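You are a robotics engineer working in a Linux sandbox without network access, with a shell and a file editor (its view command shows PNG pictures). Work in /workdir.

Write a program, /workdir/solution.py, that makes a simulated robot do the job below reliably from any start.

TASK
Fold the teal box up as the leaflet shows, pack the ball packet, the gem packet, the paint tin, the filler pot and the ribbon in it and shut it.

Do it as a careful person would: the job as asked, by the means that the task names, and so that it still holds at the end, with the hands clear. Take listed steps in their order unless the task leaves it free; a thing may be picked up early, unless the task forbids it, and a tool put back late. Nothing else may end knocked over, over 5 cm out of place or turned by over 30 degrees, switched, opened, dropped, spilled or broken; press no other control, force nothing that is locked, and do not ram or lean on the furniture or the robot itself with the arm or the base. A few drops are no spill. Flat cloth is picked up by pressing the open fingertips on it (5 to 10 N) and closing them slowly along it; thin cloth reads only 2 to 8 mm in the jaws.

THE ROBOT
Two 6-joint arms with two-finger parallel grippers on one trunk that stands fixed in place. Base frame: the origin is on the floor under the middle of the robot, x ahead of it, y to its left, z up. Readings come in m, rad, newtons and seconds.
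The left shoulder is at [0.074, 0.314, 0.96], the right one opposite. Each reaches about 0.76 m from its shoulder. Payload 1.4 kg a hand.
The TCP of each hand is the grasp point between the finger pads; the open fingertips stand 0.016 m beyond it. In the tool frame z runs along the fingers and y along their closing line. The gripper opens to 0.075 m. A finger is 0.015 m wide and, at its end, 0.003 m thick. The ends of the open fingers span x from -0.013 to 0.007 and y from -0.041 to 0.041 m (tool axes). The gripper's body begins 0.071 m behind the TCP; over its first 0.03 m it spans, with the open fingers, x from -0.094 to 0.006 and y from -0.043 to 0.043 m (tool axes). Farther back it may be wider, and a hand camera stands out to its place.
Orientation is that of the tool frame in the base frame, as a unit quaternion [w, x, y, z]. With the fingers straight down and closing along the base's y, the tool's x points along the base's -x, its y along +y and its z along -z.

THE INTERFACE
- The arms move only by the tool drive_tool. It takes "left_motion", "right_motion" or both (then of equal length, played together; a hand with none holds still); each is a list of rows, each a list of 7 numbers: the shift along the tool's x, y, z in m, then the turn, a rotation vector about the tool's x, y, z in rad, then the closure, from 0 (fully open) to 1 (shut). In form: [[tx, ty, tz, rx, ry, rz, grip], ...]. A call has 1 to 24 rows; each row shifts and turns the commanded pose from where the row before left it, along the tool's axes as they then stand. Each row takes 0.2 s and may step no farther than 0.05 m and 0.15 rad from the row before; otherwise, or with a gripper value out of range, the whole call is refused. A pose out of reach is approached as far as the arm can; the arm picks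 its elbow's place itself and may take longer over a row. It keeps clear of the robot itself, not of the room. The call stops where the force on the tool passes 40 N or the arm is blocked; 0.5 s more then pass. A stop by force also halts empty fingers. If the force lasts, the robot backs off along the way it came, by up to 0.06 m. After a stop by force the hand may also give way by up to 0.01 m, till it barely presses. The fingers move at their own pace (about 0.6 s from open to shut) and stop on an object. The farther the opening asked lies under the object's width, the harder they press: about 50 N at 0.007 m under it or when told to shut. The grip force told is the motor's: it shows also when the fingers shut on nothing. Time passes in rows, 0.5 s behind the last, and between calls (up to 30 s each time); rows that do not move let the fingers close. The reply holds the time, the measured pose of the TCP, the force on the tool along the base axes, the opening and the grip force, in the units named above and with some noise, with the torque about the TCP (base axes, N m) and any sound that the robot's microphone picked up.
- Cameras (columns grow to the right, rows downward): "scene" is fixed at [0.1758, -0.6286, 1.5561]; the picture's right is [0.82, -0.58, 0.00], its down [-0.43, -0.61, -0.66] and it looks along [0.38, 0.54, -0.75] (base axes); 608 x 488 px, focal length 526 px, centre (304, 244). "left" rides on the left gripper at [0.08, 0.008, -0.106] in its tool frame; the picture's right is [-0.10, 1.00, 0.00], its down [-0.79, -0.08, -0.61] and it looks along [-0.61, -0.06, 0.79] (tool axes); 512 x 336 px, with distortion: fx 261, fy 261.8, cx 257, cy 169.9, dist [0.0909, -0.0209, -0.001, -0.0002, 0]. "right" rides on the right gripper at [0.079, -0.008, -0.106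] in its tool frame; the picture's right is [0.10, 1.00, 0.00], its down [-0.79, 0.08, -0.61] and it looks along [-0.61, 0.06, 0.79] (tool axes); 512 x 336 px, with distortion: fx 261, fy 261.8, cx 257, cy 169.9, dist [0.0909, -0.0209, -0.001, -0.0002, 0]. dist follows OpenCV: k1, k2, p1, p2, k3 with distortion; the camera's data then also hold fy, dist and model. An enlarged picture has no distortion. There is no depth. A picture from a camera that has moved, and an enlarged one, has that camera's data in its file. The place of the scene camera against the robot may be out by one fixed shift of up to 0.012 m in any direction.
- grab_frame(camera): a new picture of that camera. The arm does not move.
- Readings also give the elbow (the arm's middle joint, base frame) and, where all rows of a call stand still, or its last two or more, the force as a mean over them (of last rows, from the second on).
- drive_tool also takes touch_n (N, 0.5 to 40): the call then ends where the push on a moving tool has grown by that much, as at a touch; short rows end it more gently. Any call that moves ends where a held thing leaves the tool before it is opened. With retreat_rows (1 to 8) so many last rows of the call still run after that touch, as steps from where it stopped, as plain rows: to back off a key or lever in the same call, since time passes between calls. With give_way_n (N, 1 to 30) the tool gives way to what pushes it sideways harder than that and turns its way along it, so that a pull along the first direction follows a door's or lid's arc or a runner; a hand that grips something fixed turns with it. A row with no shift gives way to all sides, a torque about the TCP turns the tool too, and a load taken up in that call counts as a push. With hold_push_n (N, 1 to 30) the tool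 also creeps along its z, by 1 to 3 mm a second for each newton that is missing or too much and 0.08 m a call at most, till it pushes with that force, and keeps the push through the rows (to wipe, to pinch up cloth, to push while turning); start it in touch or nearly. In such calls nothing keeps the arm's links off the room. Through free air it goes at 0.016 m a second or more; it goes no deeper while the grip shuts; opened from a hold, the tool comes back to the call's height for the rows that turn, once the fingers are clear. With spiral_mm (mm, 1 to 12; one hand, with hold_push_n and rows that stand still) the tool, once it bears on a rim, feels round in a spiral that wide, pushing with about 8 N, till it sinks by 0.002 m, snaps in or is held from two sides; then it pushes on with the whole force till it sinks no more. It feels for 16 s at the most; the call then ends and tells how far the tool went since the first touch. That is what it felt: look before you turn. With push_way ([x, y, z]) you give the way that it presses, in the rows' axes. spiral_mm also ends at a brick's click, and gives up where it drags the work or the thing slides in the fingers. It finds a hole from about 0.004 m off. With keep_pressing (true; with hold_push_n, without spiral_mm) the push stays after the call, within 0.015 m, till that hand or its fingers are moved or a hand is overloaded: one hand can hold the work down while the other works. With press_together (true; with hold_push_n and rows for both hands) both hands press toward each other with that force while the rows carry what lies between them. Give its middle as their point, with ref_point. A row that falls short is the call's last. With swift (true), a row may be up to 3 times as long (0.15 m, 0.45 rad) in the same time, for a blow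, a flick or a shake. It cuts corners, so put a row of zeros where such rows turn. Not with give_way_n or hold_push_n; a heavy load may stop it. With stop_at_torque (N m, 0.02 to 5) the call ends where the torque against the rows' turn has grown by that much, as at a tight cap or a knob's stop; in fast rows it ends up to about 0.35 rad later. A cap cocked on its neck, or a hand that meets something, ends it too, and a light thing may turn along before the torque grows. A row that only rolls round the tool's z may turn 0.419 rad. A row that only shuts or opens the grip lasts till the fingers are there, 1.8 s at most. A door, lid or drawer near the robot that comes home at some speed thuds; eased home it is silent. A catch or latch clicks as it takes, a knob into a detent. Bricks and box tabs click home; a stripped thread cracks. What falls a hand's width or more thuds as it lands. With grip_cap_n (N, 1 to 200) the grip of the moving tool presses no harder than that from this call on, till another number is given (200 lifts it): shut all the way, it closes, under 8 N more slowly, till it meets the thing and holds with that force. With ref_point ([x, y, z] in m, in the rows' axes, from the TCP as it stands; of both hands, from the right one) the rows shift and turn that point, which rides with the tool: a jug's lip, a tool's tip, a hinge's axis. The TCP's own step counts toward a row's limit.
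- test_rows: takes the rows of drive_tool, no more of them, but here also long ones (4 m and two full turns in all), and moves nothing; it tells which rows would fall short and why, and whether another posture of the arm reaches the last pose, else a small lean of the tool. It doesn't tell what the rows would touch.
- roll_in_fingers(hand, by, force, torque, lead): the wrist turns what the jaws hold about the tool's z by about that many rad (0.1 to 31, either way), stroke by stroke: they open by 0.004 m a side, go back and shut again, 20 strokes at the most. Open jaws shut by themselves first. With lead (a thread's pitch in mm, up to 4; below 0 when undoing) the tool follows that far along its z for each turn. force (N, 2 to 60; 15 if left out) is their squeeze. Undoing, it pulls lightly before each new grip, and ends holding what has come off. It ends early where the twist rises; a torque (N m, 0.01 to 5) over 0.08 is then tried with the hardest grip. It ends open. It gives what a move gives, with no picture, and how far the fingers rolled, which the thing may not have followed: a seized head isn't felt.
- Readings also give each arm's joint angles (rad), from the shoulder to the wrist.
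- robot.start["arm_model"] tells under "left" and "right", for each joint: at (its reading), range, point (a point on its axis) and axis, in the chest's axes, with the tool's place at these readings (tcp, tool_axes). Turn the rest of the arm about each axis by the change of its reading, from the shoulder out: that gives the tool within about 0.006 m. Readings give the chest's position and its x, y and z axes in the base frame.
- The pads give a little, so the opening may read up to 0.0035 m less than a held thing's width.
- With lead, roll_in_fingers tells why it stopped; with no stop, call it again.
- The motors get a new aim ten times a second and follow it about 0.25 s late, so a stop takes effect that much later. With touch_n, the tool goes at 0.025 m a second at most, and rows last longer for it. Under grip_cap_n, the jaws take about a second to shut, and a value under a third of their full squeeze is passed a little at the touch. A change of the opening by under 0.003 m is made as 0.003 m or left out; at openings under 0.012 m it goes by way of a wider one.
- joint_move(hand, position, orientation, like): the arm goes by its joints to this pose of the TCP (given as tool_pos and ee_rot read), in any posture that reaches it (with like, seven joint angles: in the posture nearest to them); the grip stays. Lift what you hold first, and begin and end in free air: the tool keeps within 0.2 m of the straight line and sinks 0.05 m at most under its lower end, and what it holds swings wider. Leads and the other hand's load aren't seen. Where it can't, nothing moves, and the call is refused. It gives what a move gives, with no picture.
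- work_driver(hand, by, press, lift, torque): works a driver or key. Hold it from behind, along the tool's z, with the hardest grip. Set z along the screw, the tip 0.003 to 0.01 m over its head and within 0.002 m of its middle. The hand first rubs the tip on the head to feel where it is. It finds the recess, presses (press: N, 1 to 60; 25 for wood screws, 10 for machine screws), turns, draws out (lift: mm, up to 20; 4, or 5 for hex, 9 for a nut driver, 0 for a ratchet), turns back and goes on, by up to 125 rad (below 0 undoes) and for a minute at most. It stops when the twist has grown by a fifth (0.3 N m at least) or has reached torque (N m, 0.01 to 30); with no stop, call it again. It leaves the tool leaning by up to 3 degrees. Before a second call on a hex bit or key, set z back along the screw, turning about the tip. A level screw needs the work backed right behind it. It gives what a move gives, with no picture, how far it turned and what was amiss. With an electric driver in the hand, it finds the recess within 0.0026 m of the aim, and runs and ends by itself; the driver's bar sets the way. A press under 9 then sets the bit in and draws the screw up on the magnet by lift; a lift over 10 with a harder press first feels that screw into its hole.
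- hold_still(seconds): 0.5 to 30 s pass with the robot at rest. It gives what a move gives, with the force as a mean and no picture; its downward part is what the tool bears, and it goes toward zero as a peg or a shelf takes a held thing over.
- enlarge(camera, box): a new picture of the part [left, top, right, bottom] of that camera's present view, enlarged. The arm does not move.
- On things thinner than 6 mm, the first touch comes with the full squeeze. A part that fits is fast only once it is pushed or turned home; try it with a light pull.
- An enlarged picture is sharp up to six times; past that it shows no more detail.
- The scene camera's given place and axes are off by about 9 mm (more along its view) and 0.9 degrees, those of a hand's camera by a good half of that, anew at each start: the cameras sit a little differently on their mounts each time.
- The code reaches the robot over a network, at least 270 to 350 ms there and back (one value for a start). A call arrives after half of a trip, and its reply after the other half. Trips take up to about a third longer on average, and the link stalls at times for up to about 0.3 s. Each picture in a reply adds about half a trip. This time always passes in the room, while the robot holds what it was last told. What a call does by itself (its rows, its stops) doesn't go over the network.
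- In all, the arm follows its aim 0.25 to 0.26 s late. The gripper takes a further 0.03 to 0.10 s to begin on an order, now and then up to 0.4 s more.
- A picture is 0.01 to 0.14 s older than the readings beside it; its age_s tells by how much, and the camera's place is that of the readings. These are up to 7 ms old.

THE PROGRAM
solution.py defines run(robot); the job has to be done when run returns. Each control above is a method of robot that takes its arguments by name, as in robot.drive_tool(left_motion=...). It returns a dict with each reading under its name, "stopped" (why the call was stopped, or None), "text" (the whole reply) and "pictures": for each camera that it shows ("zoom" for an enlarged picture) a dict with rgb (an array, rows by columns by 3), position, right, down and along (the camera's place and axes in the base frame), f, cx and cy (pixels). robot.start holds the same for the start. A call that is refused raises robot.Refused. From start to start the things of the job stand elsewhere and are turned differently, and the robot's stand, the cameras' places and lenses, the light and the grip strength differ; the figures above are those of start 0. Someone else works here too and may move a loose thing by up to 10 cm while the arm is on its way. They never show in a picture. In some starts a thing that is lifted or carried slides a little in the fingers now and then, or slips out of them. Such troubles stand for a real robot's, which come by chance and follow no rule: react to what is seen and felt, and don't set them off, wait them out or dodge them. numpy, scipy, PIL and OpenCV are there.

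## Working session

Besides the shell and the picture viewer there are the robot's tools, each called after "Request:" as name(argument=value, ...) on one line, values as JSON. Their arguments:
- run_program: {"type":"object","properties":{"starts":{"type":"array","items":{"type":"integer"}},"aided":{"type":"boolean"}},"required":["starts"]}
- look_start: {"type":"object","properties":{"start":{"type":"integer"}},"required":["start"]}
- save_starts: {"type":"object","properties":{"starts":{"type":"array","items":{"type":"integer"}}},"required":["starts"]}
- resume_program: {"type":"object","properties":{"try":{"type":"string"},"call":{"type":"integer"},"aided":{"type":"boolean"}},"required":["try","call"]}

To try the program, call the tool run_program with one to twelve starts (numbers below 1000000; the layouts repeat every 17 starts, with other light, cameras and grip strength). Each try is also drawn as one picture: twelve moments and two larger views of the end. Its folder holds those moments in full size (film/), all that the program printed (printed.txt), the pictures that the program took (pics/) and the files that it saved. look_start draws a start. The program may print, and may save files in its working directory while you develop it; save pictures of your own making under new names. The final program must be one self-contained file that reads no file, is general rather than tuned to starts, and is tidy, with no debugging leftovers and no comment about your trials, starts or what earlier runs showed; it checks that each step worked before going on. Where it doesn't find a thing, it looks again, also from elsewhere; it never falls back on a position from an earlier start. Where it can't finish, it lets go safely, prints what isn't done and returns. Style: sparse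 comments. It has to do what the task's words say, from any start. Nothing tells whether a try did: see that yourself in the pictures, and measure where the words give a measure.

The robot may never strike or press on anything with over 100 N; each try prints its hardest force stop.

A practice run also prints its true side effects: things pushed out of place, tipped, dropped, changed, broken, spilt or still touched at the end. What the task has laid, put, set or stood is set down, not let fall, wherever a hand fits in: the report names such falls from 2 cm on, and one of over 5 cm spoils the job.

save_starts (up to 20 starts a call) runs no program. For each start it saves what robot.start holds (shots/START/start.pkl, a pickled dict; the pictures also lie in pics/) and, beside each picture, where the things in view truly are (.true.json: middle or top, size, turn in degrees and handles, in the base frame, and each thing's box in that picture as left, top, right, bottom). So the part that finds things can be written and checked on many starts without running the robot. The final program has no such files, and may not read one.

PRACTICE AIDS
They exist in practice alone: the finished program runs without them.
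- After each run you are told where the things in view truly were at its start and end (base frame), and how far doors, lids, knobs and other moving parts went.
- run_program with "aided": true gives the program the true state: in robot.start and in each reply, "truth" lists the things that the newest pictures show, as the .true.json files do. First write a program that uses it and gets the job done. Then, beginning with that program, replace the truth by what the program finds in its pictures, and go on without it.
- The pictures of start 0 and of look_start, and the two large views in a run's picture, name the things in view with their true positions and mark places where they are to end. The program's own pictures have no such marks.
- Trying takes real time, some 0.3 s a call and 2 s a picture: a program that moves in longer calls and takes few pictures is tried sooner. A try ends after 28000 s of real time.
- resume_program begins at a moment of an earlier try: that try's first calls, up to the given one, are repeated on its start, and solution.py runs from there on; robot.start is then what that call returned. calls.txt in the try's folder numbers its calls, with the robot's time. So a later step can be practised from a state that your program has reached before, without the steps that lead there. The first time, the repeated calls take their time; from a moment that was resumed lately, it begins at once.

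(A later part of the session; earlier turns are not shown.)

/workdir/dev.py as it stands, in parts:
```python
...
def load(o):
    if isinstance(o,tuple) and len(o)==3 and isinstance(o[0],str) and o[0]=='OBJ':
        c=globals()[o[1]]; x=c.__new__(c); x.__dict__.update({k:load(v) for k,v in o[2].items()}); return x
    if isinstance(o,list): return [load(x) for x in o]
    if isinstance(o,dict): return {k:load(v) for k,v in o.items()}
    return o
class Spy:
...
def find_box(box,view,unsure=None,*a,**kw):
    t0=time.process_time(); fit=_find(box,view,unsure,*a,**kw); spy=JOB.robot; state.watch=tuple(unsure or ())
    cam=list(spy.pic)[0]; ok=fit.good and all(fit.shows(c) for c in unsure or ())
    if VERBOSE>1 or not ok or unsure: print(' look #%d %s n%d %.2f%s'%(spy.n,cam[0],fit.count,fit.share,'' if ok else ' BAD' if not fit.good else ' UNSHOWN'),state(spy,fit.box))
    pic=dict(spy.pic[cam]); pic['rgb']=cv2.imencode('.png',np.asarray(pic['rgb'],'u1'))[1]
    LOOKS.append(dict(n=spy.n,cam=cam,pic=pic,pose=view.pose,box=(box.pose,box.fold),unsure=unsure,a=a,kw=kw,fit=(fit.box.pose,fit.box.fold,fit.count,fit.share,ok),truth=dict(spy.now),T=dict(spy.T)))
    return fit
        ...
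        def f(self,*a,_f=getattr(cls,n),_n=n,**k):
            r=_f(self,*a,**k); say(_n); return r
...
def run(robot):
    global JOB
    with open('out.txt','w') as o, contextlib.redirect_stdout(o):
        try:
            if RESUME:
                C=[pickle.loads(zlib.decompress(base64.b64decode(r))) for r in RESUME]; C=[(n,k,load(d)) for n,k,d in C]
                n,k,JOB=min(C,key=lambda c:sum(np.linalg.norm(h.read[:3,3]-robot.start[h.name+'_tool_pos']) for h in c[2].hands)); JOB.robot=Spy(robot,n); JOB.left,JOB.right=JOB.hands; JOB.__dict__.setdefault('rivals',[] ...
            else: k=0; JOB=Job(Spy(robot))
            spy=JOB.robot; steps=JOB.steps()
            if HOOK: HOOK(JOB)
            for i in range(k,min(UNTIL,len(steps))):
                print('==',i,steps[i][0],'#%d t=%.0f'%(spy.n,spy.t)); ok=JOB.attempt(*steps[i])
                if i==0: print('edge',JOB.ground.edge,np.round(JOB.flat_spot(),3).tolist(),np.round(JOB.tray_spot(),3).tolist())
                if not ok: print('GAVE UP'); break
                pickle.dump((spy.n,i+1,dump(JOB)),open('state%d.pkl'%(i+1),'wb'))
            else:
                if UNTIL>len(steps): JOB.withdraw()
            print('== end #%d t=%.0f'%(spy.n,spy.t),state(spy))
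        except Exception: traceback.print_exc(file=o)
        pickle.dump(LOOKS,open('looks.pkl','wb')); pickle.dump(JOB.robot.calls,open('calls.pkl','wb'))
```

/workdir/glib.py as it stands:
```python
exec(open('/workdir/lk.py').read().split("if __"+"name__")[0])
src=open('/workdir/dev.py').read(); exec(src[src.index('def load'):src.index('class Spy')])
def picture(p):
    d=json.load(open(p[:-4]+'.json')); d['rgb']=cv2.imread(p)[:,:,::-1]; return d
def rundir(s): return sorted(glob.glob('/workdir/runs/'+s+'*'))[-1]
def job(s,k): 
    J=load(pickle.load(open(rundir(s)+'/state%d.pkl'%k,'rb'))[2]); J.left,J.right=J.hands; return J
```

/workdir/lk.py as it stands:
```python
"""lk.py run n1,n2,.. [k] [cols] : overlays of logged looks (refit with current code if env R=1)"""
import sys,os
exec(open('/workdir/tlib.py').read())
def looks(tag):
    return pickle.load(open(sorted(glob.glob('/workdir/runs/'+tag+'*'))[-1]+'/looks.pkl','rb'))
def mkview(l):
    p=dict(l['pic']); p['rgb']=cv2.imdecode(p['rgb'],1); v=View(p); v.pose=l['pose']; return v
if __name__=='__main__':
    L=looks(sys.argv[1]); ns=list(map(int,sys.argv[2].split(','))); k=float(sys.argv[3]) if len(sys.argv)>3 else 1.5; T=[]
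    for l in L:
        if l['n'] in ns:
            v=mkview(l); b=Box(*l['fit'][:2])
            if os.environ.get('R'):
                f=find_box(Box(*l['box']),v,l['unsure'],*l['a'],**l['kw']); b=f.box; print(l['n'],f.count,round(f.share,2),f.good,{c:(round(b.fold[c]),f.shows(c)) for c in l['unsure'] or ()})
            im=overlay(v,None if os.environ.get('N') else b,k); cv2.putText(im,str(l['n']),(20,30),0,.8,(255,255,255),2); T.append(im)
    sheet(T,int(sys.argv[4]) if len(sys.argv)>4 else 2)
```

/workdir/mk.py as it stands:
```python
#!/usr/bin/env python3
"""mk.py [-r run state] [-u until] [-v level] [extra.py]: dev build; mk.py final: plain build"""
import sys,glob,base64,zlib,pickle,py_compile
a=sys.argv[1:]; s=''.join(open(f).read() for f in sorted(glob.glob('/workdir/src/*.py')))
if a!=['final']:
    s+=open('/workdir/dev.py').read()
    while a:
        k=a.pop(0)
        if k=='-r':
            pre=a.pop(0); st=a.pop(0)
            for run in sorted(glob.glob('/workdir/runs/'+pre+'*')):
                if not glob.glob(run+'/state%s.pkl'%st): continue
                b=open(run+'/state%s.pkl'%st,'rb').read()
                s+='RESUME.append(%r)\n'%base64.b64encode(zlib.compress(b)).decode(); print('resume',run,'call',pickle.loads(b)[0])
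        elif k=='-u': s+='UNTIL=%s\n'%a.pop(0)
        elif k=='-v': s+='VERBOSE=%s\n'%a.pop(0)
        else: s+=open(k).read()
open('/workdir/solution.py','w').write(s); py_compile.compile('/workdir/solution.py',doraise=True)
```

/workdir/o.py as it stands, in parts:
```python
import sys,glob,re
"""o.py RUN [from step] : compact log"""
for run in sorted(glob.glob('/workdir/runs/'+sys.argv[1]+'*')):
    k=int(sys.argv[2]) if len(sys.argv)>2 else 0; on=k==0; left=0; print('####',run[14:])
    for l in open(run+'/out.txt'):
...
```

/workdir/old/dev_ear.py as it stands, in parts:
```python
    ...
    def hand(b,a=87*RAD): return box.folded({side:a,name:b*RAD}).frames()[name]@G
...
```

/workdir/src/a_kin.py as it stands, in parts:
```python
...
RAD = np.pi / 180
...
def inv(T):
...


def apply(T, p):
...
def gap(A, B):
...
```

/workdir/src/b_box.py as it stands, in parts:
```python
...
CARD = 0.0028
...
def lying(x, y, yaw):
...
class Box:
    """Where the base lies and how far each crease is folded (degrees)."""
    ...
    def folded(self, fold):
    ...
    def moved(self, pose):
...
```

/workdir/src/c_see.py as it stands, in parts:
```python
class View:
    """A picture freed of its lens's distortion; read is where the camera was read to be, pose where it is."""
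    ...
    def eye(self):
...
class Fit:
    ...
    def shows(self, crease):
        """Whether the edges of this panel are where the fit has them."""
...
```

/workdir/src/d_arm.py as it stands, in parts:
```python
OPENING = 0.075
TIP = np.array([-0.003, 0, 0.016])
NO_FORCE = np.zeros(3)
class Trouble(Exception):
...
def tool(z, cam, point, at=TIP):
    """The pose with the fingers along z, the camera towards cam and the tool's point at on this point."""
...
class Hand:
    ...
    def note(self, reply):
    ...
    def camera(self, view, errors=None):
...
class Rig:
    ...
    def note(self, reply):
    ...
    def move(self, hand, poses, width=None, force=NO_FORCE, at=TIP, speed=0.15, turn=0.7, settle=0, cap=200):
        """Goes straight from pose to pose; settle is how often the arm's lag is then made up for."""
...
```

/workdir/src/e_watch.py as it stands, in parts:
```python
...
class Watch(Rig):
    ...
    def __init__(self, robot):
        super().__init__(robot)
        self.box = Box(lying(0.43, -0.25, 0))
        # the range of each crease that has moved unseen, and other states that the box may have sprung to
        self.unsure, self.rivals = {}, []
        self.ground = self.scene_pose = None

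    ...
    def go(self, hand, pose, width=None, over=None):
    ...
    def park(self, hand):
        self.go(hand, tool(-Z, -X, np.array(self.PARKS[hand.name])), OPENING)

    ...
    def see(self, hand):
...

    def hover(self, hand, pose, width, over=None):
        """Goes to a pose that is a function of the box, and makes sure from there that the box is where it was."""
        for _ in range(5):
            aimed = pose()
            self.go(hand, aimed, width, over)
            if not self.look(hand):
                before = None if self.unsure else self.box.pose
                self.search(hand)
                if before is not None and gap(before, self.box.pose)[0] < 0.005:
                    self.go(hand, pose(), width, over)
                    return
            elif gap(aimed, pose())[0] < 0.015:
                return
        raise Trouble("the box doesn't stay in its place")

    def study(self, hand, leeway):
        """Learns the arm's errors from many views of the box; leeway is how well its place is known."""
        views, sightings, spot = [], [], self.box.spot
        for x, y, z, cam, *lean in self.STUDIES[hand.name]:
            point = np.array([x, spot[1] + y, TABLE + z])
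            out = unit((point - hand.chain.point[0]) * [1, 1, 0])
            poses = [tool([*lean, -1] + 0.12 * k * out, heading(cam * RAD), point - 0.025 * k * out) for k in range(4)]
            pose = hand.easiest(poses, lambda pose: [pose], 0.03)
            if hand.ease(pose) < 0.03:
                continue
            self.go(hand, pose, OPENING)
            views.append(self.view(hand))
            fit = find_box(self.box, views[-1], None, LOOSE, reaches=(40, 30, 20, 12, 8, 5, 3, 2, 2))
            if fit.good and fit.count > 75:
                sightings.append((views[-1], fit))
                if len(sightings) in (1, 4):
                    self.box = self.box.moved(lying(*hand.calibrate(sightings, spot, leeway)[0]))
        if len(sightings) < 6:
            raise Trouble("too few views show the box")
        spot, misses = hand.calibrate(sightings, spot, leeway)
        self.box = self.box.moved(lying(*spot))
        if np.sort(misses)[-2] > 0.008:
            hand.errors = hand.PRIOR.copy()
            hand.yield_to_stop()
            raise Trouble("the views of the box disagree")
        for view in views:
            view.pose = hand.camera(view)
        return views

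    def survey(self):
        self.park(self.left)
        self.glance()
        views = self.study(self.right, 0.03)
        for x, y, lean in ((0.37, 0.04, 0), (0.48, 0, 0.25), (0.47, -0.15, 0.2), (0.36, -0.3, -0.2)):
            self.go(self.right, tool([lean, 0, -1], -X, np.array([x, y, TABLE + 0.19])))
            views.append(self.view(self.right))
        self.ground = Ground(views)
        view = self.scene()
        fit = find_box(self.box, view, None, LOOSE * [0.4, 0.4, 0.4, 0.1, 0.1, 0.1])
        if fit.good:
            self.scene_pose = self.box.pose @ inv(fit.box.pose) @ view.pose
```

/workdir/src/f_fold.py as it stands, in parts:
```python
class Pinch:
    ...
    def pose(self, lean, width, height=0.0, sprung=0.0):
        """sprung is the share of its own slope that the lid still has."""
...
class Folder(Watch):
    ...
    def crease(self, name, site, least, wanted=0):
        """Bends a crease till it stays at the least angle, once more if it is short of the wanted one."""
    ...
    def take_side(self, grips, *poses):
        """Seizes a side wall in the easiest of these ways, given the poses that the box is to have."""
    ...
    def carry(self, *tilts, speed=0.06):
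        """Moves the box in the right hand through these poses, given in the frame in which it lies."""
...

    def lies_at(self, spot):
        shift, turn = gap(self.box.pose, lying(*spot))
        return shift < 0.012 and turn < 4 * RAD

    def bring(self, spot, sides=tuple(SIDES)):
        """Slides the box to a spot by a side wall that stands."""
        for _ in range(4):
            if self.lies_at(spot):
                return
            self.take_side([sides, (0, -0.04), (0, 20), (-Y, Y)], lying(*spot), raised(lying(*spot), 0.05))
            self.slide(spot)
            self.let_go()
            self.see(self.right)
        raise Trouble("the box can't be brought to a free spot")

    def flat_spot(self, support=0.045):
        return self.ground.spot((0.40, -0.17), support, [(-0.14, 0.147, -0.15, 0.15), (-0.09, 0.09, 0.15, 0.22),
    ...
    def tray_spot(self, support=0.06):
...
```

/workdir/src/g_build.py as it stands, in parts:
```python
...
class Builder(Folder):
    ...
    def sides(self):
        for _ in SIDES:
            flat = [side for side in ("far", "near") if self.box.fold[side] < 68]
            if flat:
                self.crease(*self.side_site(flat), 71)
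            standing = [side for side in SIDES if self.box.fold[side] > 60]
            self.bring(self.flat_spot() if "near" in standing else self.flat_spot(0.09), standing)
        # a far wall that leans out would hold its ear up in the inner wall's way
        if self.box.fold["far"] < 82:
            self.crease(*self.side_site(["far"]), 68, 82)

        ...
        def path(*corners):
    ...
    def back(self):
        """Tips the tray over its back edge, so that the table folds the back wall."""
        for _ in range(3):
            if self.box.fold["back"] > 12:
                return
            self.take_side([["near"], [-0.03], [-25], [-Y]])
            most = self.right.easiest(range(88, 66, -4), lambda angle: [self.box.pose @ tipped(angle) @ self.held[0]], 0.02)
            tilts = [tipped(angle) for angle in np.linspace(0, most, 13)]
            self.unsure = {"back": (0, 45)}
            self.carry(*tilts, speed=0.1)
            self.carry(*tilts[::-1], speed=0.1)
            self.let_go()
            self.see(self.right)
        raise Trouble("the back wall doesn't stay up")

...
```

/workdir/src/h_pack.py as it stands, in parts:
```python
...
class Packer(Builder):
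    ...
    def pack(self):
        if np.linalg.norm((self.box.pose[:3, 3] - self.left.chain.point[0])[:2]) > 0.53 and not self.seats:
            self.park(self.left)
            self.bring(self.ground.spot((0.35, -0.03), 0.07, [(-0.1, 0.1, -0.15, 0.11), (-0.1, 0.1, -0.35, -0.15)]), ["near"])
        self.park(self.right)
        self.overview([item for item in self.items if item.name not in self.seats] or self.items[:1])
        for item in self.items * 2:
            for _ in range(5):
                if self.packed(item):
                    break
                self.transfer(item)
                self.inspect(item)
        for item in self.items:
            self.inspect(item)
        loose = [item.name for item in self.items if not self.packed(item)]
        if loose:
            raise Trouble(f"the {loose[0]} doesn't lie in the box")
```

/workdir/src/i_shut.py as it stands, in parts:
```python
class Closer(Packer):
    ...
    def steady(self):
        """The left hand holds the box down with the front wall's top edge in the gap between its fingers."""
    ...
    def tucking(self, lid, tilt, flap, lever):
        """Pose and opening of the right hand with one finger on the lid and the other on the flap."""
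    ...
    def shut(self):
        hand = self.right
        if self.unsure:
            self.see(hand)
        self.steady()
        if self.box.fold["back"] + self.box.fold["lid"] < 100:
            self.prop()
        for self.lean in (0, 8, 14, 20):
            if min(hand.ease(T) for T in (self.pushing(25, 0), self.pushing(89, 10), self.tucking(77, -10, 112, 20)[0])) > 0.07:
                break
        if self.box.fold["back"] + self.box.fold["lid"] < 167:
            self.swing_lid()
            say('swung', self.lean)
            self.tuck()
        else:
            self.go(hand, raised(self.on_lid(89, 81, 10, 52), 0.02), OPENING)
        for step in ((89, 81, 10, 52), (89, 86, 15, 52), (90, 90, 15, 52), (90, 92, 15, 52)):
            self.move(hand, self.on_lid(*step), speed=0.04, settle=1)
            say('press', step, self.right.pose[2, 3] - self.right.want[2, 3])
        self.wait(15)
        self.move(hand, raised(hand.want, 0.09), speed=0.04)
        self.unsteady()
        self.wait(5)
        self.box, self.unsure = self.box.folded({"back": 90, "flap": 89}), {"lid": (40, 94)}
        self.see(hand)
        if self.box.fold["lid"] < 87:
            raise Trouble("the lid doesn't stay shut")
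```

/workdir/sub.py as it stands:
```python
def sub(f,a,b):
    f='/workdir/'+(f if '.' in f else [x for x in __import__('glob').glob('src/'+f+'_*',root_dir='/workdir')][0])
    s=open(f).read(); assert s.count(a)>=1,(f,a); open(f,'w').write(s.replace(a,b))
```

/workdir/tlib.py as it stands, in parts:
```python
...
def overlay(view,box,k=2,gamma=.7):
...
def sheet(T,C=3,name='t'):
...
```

View /workdir/runs/071_start7/film.png

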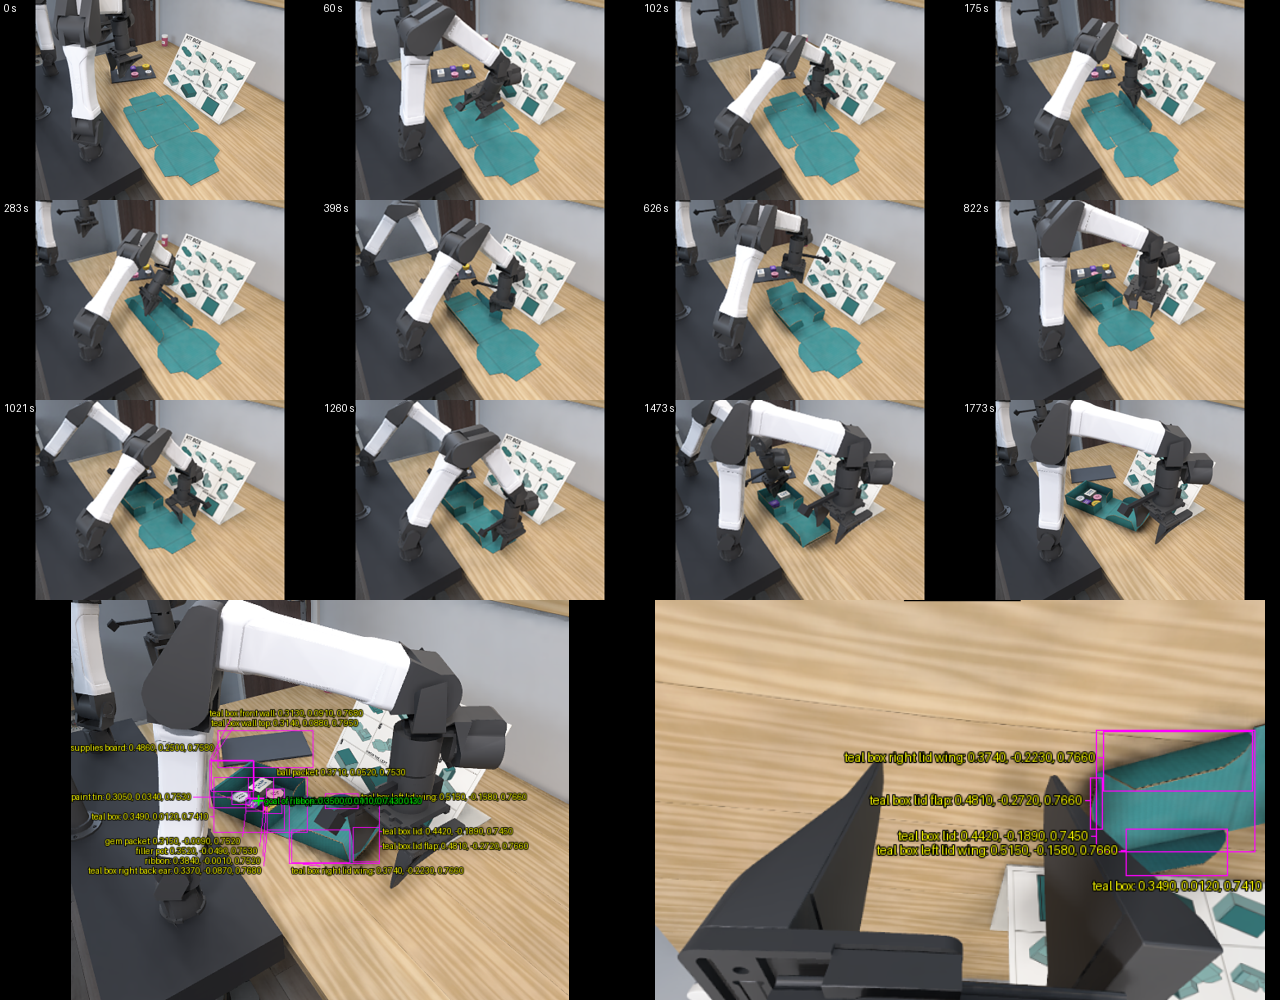

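```bash
cd /workdir && python3 - <<'E'
import sys; sys.path.insert(0,'.')
from sub import sub
sub('e','''        self.ground = self.scene_pose = None''','''        self.ground = self.scene_pose = self.home = None''')
sub('e','''    def hover(self, hand, pose, width, over=None):
        """Goes to a pose that is a function of the box, and makes sure from there that the box is where it was."""
        for _ in range(5):
            aimed = pose()
''','''    def lies_at(self, spot, leeway=0.012):
        shift, turn = gap(self.box.pose, lying(*spot))
        return shift < leeway and turn < 6 * leeway

    def hover(self, hand, pose, width, over=None):
        """Goes to a pose that is a function of the box, and makes sure from there that the box is where it was."""
        for _ in range(5):
            if self.home and not self.lies_at(self.home, 0.03):
                raise Trouble("the box has been moved")
            aimed = pose()
''')
sub('f','''    def lies_at(self, spot):
        shift, turn = gap(self.box.pose, lying(*spot))
        return shift < 0.012 and turn < 4 * RAD

''','')
sub('f','''        for _ in range(4):
            if self.lies_at(spot):
                return
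''','''        self.home = None
        for _ in range(4):
            if self.lies_at(spot):
                self.home = spot
                return
''')
sub('f','''        self.box = self.box.moved(lying(*spot))
        self.carry(np.eye(4))''','''        self.box, self.home = self.box.moved(lying(*spot)), None
        self.carry(np.eye(4))''')
sub('g','''            flat = [side for side in ("far", "near") if self.box.fold[side] < 68]
''','''            flat, self.home = [side for side in ("far", "near") if self.box.fold[side] < 68], None
''')
sub('g','''                self.see(self.right)
                if self.box.fold["front"] < 80 <''','''                self.see(self.right)
                if not self.lies_at(self.tray_spot(), 0.03):
                    self.bring(self.flat_spot())
                if self.box.fold["front"] < 80 <''')
sub('g','''            self.take_side([["near"], [-0.03], [-25], [-Y]])''','''            self.bring(self.tray_spot())
            self.take_side([["near"], [-0.03], [-25], [-Y]])''')
sub('h','''        if np.linalg.norm((self.box.pose[:3, 3] - self.left.chain.point[0])[:2]) > 0.53 and not self.seats:
            self.park(self.left)
            self.bring(self.ground.spot((0.35, -0.03), 0.07, [(-0.1, 0.1, -0.15, 0.11), (-0.1, 0.1, -0.35, -0.15)]), ["near"])
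        self.park(self.right)
''','''        spot = self.tray_spot(0.082)
        if np.linalg.norm(spot[:2] - self.left.chain.point[0, :2]) > 0.53:
            spot = self.ground.spot((0.35, -0.03), 0.07, [(-0.1, 0.1, -0.15, 0.11), (-0.1, 0.1, -0.35, -0.15)])
        self.bring(spot)
        self.park(self.right)
        self.home = None
''')
sub('f','''            self.take_side([sides, (0, -0.04)''','''            self.park(self.left)
            self.take_side([sides, (0, -0.04)''')
sub('i','''        self.steady()
        if self.box.fold["back"] + self.box.fold["lid"] < 100:
''','''        if self.box.fold["back"] < 60:
            self.bring(self.tray_spot(0.082))
            self.park(hand)
        self.steady()
        if self.box.fold["back"] + self.box.fold["lid"] < 100:
''')
sub('e','''        self.go(hand, tool(-Z, -X, np.array(self.PARKS[hand.name])), OPENING)''','''        pose = tool(-Z, -X, np.array(self.PARKS[hand.name]))
        if gap(pose, hand.want)[0] > 0.01:
            self.go(hand, pose, OPENING)''')
sub('j','for _ in range(4):','for _ in range(5):')
sub('dev.py',"JOB.__dict__.setdefault('rivals',[])","JOB.__dict__.setdefault('rivals',[]); JOB.__dict__.setdefault('home',None)")
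E
./mk.py -r 070 10 -v 2
```

```text
resume /workdir/runs/070_start4 call 746
resume /workdir/runs/070_start7 call 792
```

Request:
resume_program(try="070_start7", call=792, aided=true)

```text
start 7: the program ran to its end; ended at 1855 s after 99 calls; force stops 0; side effects: none; picture: runs/072_start7/film.png
truly, at the start (base frame, m): teal box middle [0.4, -0.177, 0.741], turned 173.0 degrees; ball packet middle [0.422, 0.274, 0.758], turned 70.0 degrees; teal box inside top [0.4, -0.179, 0.743], turned 173.0 degrees; gem packet middle [0.511, 0.283, 0.757], turned 70.0 degrees; paint tin middle [0.561, 0.179, 0.758], turned 70.0 degrees; filler pot middle [0.589, 0.254, 0.758], turned 70.0 degrees; ribbon middle [0.483, 0.208, 0.757], turned 70.0 degrees; teal box right front ear middle [0.306, -0.053, 0.741], turned to -0.0 degrees (shut 90.0, open 0.0); teal box right side middle [0.292, -0.165, 0.741], turned to -0.0 degrees (shut 90.0, open 0.0); teal box front wall middle [0.413, -0.065, 0.741], turned to -0.0 degrees (shut 90.0, open 0.0); teal box wall top middle [0.417, -0.035, 0.741], turned to -0.0 degrees (shut 90.0, open 0.0); teal box inner wall middle [0.42, -0.006, 0.741], turned to -0.0 degrees (shut 90.0, open 0.0); supplies board middle [0.486, 0.25, 0.758], turned 70.0 degrees; teal box right back ear middle [0.279, -0.276, 0.741], turned to 0.0 degrees (shut 90.0, open 0.0); teal box back wall middle [0.386, -0.29, 0.741], turned to -0.0 degrees (shut 90.0, open 0.0); teal box left front ear middle [0.52, -0.078, 0.741], turned to -0.0 degrees (shut 90.0, open 0.0)
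truly, at the end (base frame, m): teal box middle [0.384, -0.026, 0.741], turned -177.0 degrees; gem packet middle [0.344, -0.033, 0.752], turned 3.0 degrees; filler pot middle [0.364, -0.084, 0.753], turned -18.0 degrees; supplies board middle [0.486, 0.25, 0.758], turned 70.0 degrees; teal box right back ear middle [0.336, -0.112, 0.768], turned to 89.6 degrees (shut 90.0, open 0.0); teal box back wall middle [0.388, -0.114, 0.768], turned to 87.7 degrees (shut 90.0, open 0.0)
truly, parts that move: teal box right front ear turns from 90 (shut) to 0 (open) degrees: -0 at the start, -0 to 89.7 on the way, 89.7 at the end; teal box right side turns from 90 (shut) to 0 (open) degrees: -0 at the start, -0 to 90.6 on the way, 89.5 at the end; teal box front wall turns from 90 (shut) to 0 (open) degrees: -0 at the start, -0 to 89.6 on the way, 89.5 at the end; teal box wall top turns from 90 (shut) to 0 (open) degrees: -0 at the start, -0 to 82.4 on the way, 82.4 at the end; teal box inner wall turns from 90 (shut) to 0 (open) degrees: -0 at the start, -0 to 97.3 on the way, 96.8 at the end; teal box right back ear turns from 90 (shut) to 0 (open) degrees: 0 at the start, 0 to 89.6 on the way, 89.6 at the end; teal box back wall turns from 90 (shut) to 0 (open) degrees: -0 at the start, -0 to 87.7 on the way, 87.7 at the end; teal box left front ear turns from 90 (shut) to 0 (open) degrees: -0 at the start, -0 to 89.7 on the way, 89.6 at the end
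```

```bash
cd /workdir && python3 o.py 072 | cut -c1-220
```

```text
#### 072_start7
== 10 shutting the lid #792 t=1649
 #795 l n169 0.97 e(9 -13 -0.7 z-2.4)
Trouble with shutting the lid: the box has been moved
 #800 r n87 0.97 e(4 -9 -1.0 z0.1)
 #810 r n75 0.90 e(5 -12 -1.0 z0.2)
 #815 l n314 0.93 e(8 -14 -0.6 z-3.0)
  #822 steady [-43.8  78.1  50.3] T(0.383 -0.025 2) front 90 top 82 inner 97 near 89 nfe 90 nbe 87 far 89 ffe 90 fbe 87
 #825 r n84 0.77 e(2 -7 -0.4 z-1.4)
 #835 r n116 0.86 UNSHOWN e(-4 -12 -1.2 z0.3) back 21/? lid 4/-0 flap 63/60
 #838 r n249 0.82 e(1 -10 -1.2 z0.2) back 24/? lid -1/-0 flap 60/60 nw 88/91
  #838 prop T(0.384 -0.026 3) front 90 top 82 inner 97 flap 60 near 89 nbe 88 nw 91 far 89
 #841 r n187 0.88 e(-2 -12 -1.2 z1.1) nw 88/91
  #846 swung 8 T(0.384 -0.026 3) front 90 top 82 inner 97 lid 60 flap 60 near 89 nw 91 ffe 90 fw 87
  #850 tuck (62, 0, 70, 32) T(0.384 -0.026 3) front 90 top 82 inner 97 lid 62 flap 67 near 89 nw 91 ffe 90 fw 87
  #853 tuck (63, -4, 85, 28) T(0.384 -0.026 3) front 90 top 82 inner 97 lid 68 flap 74 near 89 nw 91 ffe 90 fw 87
  #857 tuck (65, -6, 100, 26) T(0.384 -0.026 3) front 90 top 82 inner 97 lid 71 flap 81 near 89 nw 90 ffe 90 fw 87
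  #861 tuck (68, -8, 112, 25) T(0.384 -0.026 3) front 90 top 82 inner 97 lid 74 flap 88 near 89 nw 90 ffe 90 fw 87
  #865 tuck (73, -8, 114, 24) T(0.384 -0.026 3) front 90 top 82 inner 97 lid 78 flap 89 near 89 nw 90 ffe 90 fw 87
  #869 tuck (77, -10, 112, 20) T(0.384 -0.026 3) front 90 top 82 inner 97 lid 82 flap 94 near 89 nw 90 ffe 90 fw 88
 #872 r n75 0.90 e(1 -9 -1.4 z1.1) lid 82/82
  #874 press (89, 81, 10, 52) -0.0018690094088681386 T(0.384 -0.026 3) front 90 top 82 inner 97 lid 84 flap 92 near 89 nw 90 far 89 fw 88
  #876 press (89, 86, 15, 52) -0.0014867944390842824 T(0.384 -0.026 3) front 90 top 82 inner 97 lid 88 flap 90 near 89 nw 90 far 89 fw 88
  #878 press (90, 90, 15, 52) 0.0027979924023251446 T(0.384 -0.026 3) front 90 top 82 inner 97 lid 91 flap 88 near 89 nw 90 far 89 fw 88
  #880 press (90, 92, 15, 52) 0.0012070225662635936 T(0.384 -0.026 3) front 90 top 82 inner 97 lid 93 flap 86 near 89 nw 90 far 89 fw 88
 #886 r n66 0.96 e(-1 -12 -1.5 z0.2) lid 89/94
== end #891 t=1854 T(0.384 -0.026 3) back 88 nbe 90 fbe 90
```

```bash
cd /workdir && python3 - <<'E'
exec(open('/workdir/tlib.py').read())
fs=sorted(glob.glob('runs/072_start7/pics/*.png'),key=lambda f:int(f.split('/')[-1].split('_')[0]))
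print([f.split('/')[-1] for f in fs])
T=[(255*(cv2.imread(f)[:,:,::-1]/255)**.7).astype('u1') for f in fs[-9:]]
sheet(T,3)
E
```

```text
['856_left.png', '859_left.png', '864_right.png', '874_right.png', '879_left.png', '889_right.png', '900_right.png', '903_right.png', '906_right.png', '915_left.png', '918_left.png', '922_left.png', '926_left.png', '930_left.png', '934_left.png', '937_right.png', '952_right.png']
```

View /workdir/pics/t.png

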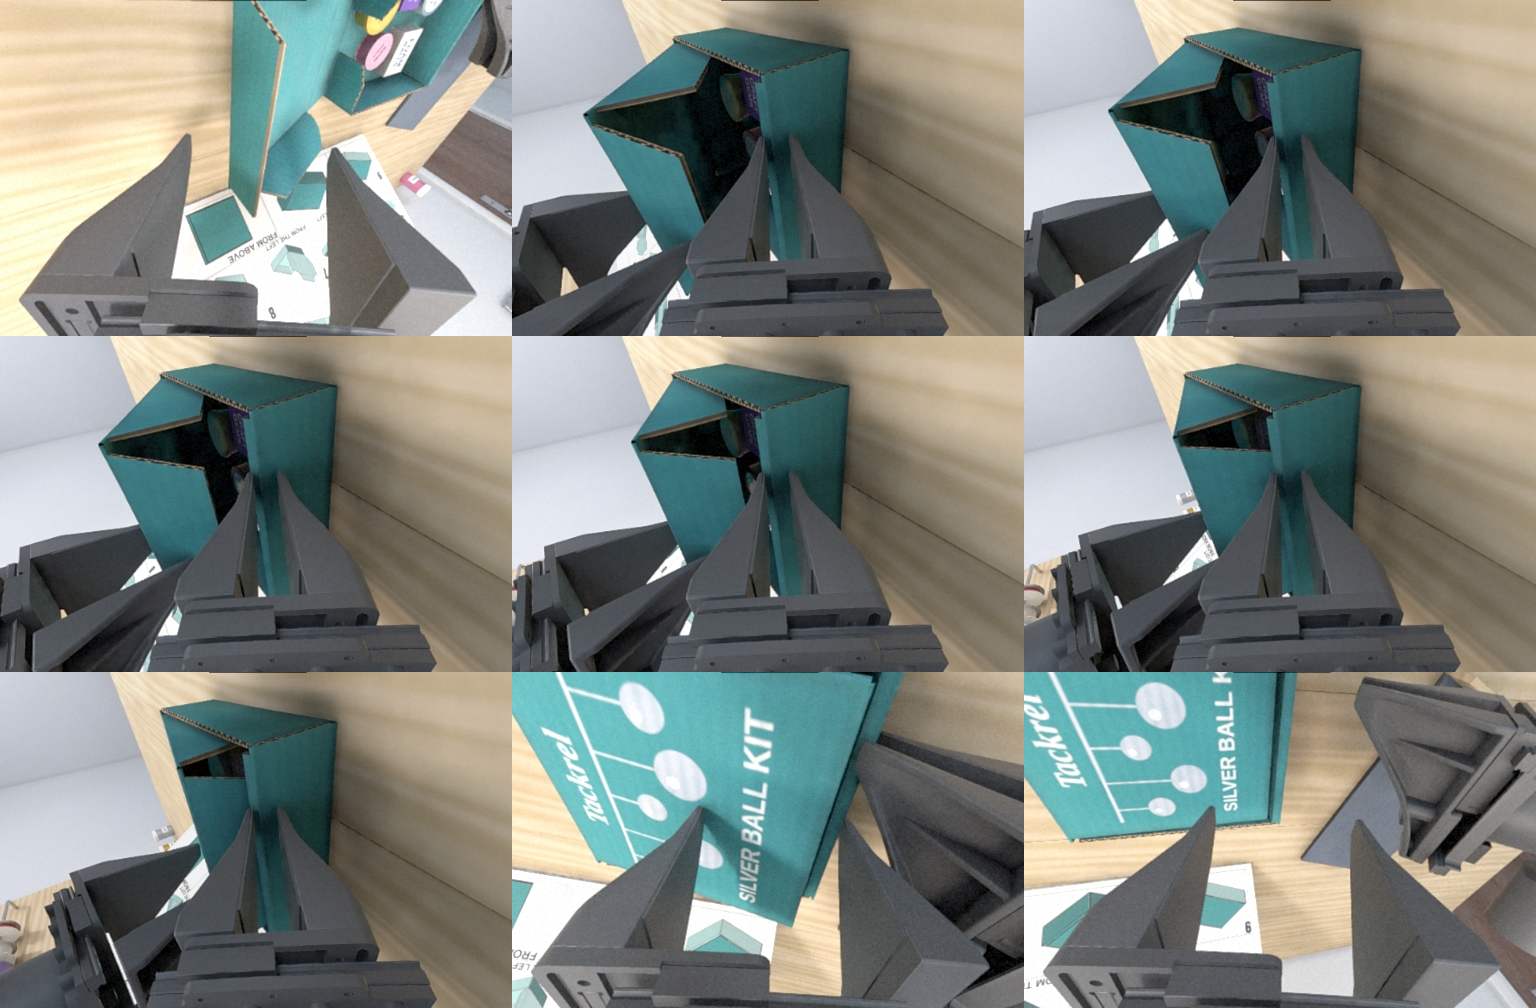

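View /workdir/runs/072_start7/film.png

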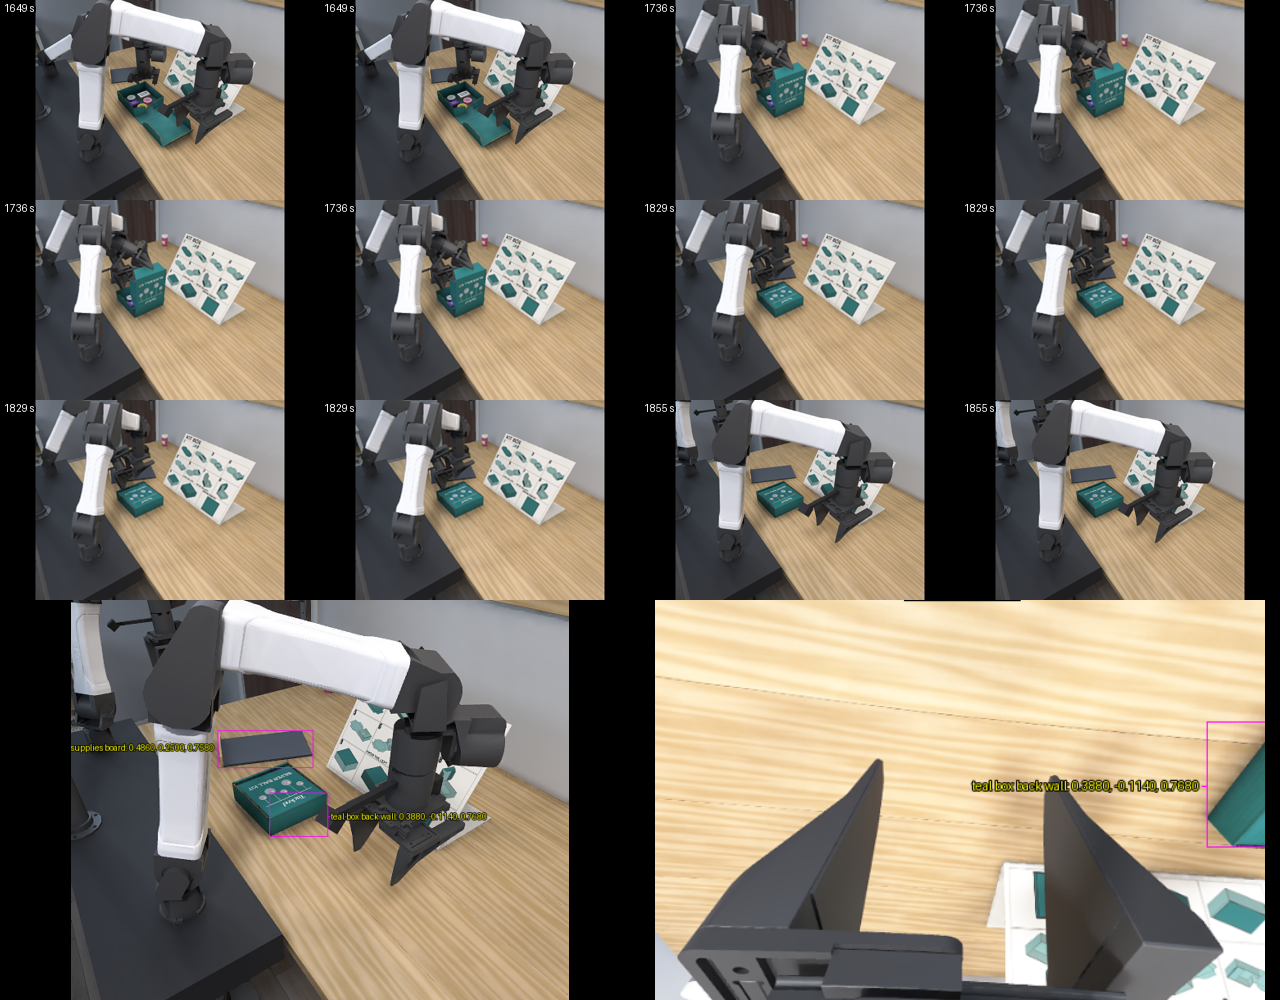

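```bash
cd /workdir && cat > /tmp/tk.py <<'E'
exec(open('/workdir/glib.py').read())
run=sys.argv[1]; J=job(run,11); C=pickle.load(open(rundir(run)+'/calls.pkl','rb')); L=looks(run)
B=Box(*[l for l in L if l['n']<int(sys.argv[2])][-1]['fit'][:2]); h=J.right; h.force=NO_FORCE
TN={'teal box lid':'lid','teal box lid flap':'flap','teal box back wall':'back'}
for n,name,kw,r in C:
    if int(sys.argv[2])<=n<=int(sys.argv[3]):
        if 'right_tool_pos' in r:
            h.note(r); T=inv(B.pose)@h.pose; w=h.opening
            s=np.sign(T[1,1]); print(n,name[:5],'front',apply(T,TIP+Y*s*w/2)*1e3,'rear',apply(T,TIP-Y*s*w/2)*1e3,'tilt %.0f'%(np.arctan2(T[1,2],-T[2,2])/RAD),'w%.1f %.0fN'%(w*1e3,h.squeeze),np.array(r['right_ft_force']))
        if 'truth' in r: print('     ',{TN[t['name']]:t['now'] for t in r['truth'] if t['name'] in TN})
J.box=B
for step in ((62, 0, 70, 32), (63, -4, 85, 28), (65, -6, 100, 26), (68, -8, 112, 25), (73, -8, 114, 24), (77, -10, 112, 20)):
    T,w=J.tucking(*step); T=inv(B.pose)@T; s=np.sign(T[1,1]); print(step,'front',apply(T,TIP+Y*s*w/2)*1e3,'rear',apply(T,TIP-Y*s*w/2)*1e3,round(w*1e3,1))
for lid,flap in ((60,60),(62,67),(68,74),(71,81),(74,88),(78,89),(82,94)):
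    F=Box(np.eye(4),{'back':88,'lid':lid,'flap':flap}).frames; print(lid,flap,'edge',apply(F['flap'],[0,-.3024,-CARD/2])*1e3,'tip',apply(F['flap'],[0,-.3453,-CARD/2])*1e3)
fs=sorted(glob.glob(rundir(run)+'/pics/*left.png'),key=lambda f:int(f.split('/')[-1].split('_')[0]))[-6:]; T=[]
Bl=Box(*[l for l in L if l['cam']=='left'][-1]['fit'][:2])
for f in fs:
    v=View(picture(f)); v.pose=J.left.camera(v); fit=find_box(Bl.folded({'back':88,'lid':70,'flap':80,'near wing':89,'far wing':89}),v,{'lid':(50,92),'flap':(50,125)})
    print(fit.count,round(fit.share,2),fit.good,[(round(fit.box.fold[c]),fit.shows(c)) for c in('back','lid','flap')] if fit.count else ''); T.append(overlay(v,fit.box,1))
sheet(T,3)
E
python3 /tmp/tk.py 072 846 872
```

```text
846 drive front [  2.9  96.3 121.9] rear [  3.1  21.6 115.7] tilt 5 w75.0 0N [-2.2 -3.7  0.1]
      {'flap': 60.1, 'lid': 59.5}
847 drive front [ 10.8  84.  113.2] rear [ 10.8  19.9 112.1] tilt 1 w64.1 0N [-2.5 -2.6 -0.5]
      {'flap': 63.7, 'lid': 61.1}
848 drive front [ 13.5  82.1 112.6] rear [ 13.5  18.  112.5] tilt 0 w64.1 1N [-2.5 -1.1  0.3]
      {'flap': 67.3, 'lid': 61.2}
849 drive front [ 14.   81.8 111.6] rear [ 14.   17.7 111.5] tilt 0 w64.1 0N [0.7 3.3 1.5]
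      {'flap': 67.3, 'lid': 61.7}
      {'flap': 67.3, 'lid': 61.7}
851 drive front [ 14.3  74.7 107.6] rear [ 14.6  19.6 110.9] tilt -3 w55.2 0N [-2.8 -1.3 -0.1]
      {'flap': 73.3, 'lid': 66.3}
852 drive front [ 14.4  73.6 107.1] rear [ 14.5  18.5 110.9] tilt -4 w55.2 0N [-5.5 -4.2 -0.5]
      {'flap': 73.7, 'lid': 68.0}
      {'flap': 73.7, 'lid': 68.1}
854 drive front [ 14.6  71.6 104. ] rear [ 14.7  20.6 108.7] tilt -5 w51.2 0N [-1.2  0.   0.8]
      {'flap': 77.3, 'lid': 69.7}
855 drive front [ 15.4  71.3 101.1] rear [ 15.5  20.3 105.9] tilt -5 w51.2 0N [1.6 2.9 2.1]
      {'flap': 79.3, 'lid': 70.7}
856 drive front [ 14.8  70.3 100.2] rear [ 14.9  19.3 105.1] tilt -5 w51.2 1N [2.4 4.  2.4]
      {'flap': 81.1, 'lid': 70.8}
      {'flap': 81.1, 'lid': 70.8}
858 drive front [14.7 68.1 97.6] rear [ 14.5  20.  103. ] tilt -7 w48.4 0N [-3.1 -0.9  2.2]
      {'flap': 86.1, 'lid': 71.7}
859 drive front [14.6 68.8 94.8] rear [ 14.5  20.7 100.7] tilt -7 w48.4 1N [3.1 5.2 2.9]
      {'flap': 86.4, 'lid': 72.6}
860 drive front [14.8 69.  93.8] rear [14.8 20.7 99.7] tilt -7 w48.7 2N [4.2 7.5 3.7]
      {'flap': 87.0, 'lid': 73.1}
      {'flap': 87.9, 'lid': 73.6}
862 drive front [14.9 71.2 79.6] rear [14.9 17.  86.5] tilt -7 w54.6 1N [1.3 3.3 2.5]
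      {'flap': 89.3, 'lid': 77.7}
863 drive front [15.1 70.9 79.4] rear [14.9 16.7 86.3] tilt -7 w54.6 1N [0.9 4.  2.5]
      {'flap': 89.3, 'lid': 77.8}
864 drive front [15.2 70.8 79.3] rear [15.  16.6 86.2] tilt -7 w54.6 1N [0.2 4.1 3.1]
      {'flap': 89.2, 'lid': 77.8}
      {'flap': 89.2, 'lid': 77.8}
866 drive front [14.9 71.2 70.1] rear [14.8 20.8 78.3] tilt -9 w51.0 2N [-3.2 -0.2  1.5]
      {'flap': 93.8, 'lid': 81.6}
867 drive front [14.9 71.6 69.9] rear [15.  21.3 78.3] tilt -9 w51.0 2N [4.  8.2 1.1]
      {'flap': 93.7, 'lid': 81.8}
868 drive front [14.9 71.6 69.6] rear [14.9 21.3 78. ] tilt -9 w51.0 2N [2.4 4.7 1.4]
      {'flap': 93.6, 'lid': 81.9}
      {'flap': 93.6, 'lid': 81.9}
870 drive front [ 3.4 79.4 61.9] rear [ 3.4  5.2 73. ] tilt -9 w75.0 0N [3.4 3.5 2.1]
      {'flap': 92.5, 'lid': 82.4}
871 drive front [ 2.2 86.4 65.2] rear [ 2.4 11.9 74. ] tilt -7 w75.0 0N [-0.1 -0.6  1.3]
      {'flap': 92.5, 'lid': 82.4}
      {'flap': 92.5, 'lid': 82.4}
(62, 0, 70, 32) front [ 14.   79.9 112.7] rear [ 14.   16.  112.7] 63.9
(63, -4, 85, 28) front [ 14.   72.7 107.4] rear [ 14.   17.8 111.2] 55.0
(65, -6, 100, 26) front [ 14.   67.4 100.5] rear [ 14.   16.2 105.8] 51.4
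(68, -8, 112, 25) front [14.  64.3 92.3] rear [14.  16.  99.1] 48.7
(73, -8, 114, 24) front [14.  66.3 80. ] rear [14.  12.3 87.6] 54.5
(77, -10, 112, 20) front [14.  69.1 73.1] rear [14.  19.6 81.8] 50.3
60 60 edge [  0.   50.3 140.6] tip [  0.   88.2 120.5]
62 67 edge [  0.   53.4 135.6] tip [  0.   87.6 109.8]
68 74 edge [  0.   61.3 120.2] tip [ 0.  88.9 87.4]
71 81 edge [  0.   64.7 112.2] tip [ 0.  86.2 75. ]
74 88 edge [  0.   67.7 103.9] tip [ 0.  82.4 63.6]
78 89 edge [ 0.  70.9 92.9] tip [ 0.  82.  51.5]
82 94 edge [ 0.  73.3 81.6] tip [ 0.  77.7 38.9]
222 0.78 True [(86, np.False_), (67, np.True_), (66, np.True_)]
204 0.8 True [(89, np.False_), (64, np.True_), (80, np.True_)]
151 0.76 True [(87, np.False_), (71, np.True_), (88, np.False_)]
150 0.72 True [(88, np.False_), (74, np.True_), (109, np.False_)]
153 0.73 True [(88, np.False_), (78, np.False_), (122, np.False_)]
131 0.68 True [(87, np.False_), (81, np.False_), (100, np.False_)]
```

```bash
cd /workdir && python3 - <<'E'
import sys; sys.path.insert(0,'.')
from sub import sub
sub('i','''        for step in ((62, 0, 70, 32), (63, -4, 85, 28), (65, -6, 100, 26), (68, -8, 112, 25), (73, -8, 114, 24), (77, -10, 112, 20)):
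            pose, width = self.tucking(*step)
            self.move(self.right, [pose] * 2, width, speed=0.04, settle=2)
''','''        for *step, pull in ((62, 0, 70, 34, 0), (63, -4, 85, 28, 0), (65, -7, 102, 25, 1), (66, -9, 116, 25, 1.5),
                            (69, -10, 118, 24, 1.5), (73, -10, 116, 24, 1.5), (78, -10, 112, 20, 1)):
            pose, width = self.tucking(*step)
            self.move(self.right, [pose] * 2, width, -pull * Y, speed=0.04, settle=2)
''')
sub('f','goal > 120','goal > 130')
sub('g','self.crease("flap", (-0.015, -X, 110), 55)','self.crease("flap", (-0.015, -X, 118), 55)')
E
./mk.py -r 070 10 -v 2
```

```text
resume /workdir/runs/070_start4 call 746
resume /workdir/runs/070_start7 call 792
```

Request:
resume_program(try="070_start7", call=792, aided=true)

```text
start 7: the program ran to its end; ended at 1862 s after 104 calls; force stops 0; side effects: none; picture: runs/073_start7/film.png
truly, at the start (base frame, m): teal box middle [0.4, -0.177, 0.741], turned 173.0 degrees; ball packet middle [0.422, 0.274, 0.758], turned 70.0 degrees; teal box inside top [0.4, -0.179, 0.743], turned 173.0 degrees; gem packet middle [0.511, 0.283, 0.757], turned 70.0 degrees; paint tin middle [0.561, 0.179, 0.758], turned 70.0 degrees; filler pot middle [0.589, 0.254, 0.758], turned 70.0 degrees; ribbon middle [0.483, 0.208, 0.757], turned 70.0 degrees; teal box right front ear middle [0.306, -0.053, 0.741], turned to -0.0 degrees (shut 90.0, open 0.0); teal box right side middle [0.292, -0.165, 0.741], turned to -0.0 degrees (shut 90.0, open 0.0); teal box front wall middle [0.413, -0.065, 0.741], turned to -0.0 degrees (shut 90.0, open 0.0); teal box wall top middle [0.417, -0.035, 0.741], turned to -0.0 degrees (shut 90.0, open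 0.0); teal box inner wall middle [0.42, -0.006, 0.741], turned to -0.0 degrees (shut 90.0, open 0.0); supplies board middle [0.486, 0.25, 0.758], turned 70.0 degrees; teal box right back ear middle [0.279, -0.276, 0.741], turned to 0.0 degrees (shut 90.0, open 0.0); teal box back wall middle [0.386, -0.29, 0.741], turned to -0.0 degrees (shut 90.0, open 0.0); teal box left front ear middle [0.52, -0.078, 0.741], turned to -0.0 degrees (shut 90.0, open 0.0)
truly, at the end (base frame, m): teal box middle [0.383, -0.027, 0.741], turned -177.0 degrees; gem packet middle [0.343, -0.033, 0.752], turned 3.0 degrees; filler pot middle [0.363, -0.084, 0.753], turned -18.0 degrees; supplies board middle [0.486, 0.25, 0.758], turned 70.0 degrees; teal box right back ear middle [0.335, -0.112, 0.768], turned to 89.7 degrees (shut 90.0, open 0.0); teal box back wall middle [0.387, -0.114, 0.768], turned to 87.8 degrees (shut 90.0, open 0.0)
truly, parts that move: teal box right front ear turns from 90 (shut) to 0 (open) degrees: -0 at the start, -0 to 89.7 on the way, 89.7 at the end; teal box right side turns from 90 (shut) to 0 (open) degrees: -0 at the start, -0 to 90.3 on the way, 89.6 at the end; teal box front wall turns from 90 (shut) to 0 (open) degrees: -0 at the start, -0 to 89.6 on the way, 89.5 at the end; teal box wall top turns from 90 (shut) to 0 (open) degrees: -0 at the start, -0 to 82.5 on the way, 82.5 at the end; teal box inner wall turns from 90 (shut) to 0 (open) degrees: -0 at the start, -0 to 97.3 on the way, 96.9 at the end; teal box right back ear turns from 90 (shut) to 0 (open) degrees: 0 at the start, 0 to 89.7 on the way, 89.7 at the end; teal box back wall turns from 90 (shut) to 0 (open) degrees: -0 at the start, -0 to 87.8 on the way, 87.8 at the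 end; teal box left front ear turns from 90 (shut) to 0 (open) degrees: -0 at the start, -0 to 89.6 on the way, 89.6 at the end
```

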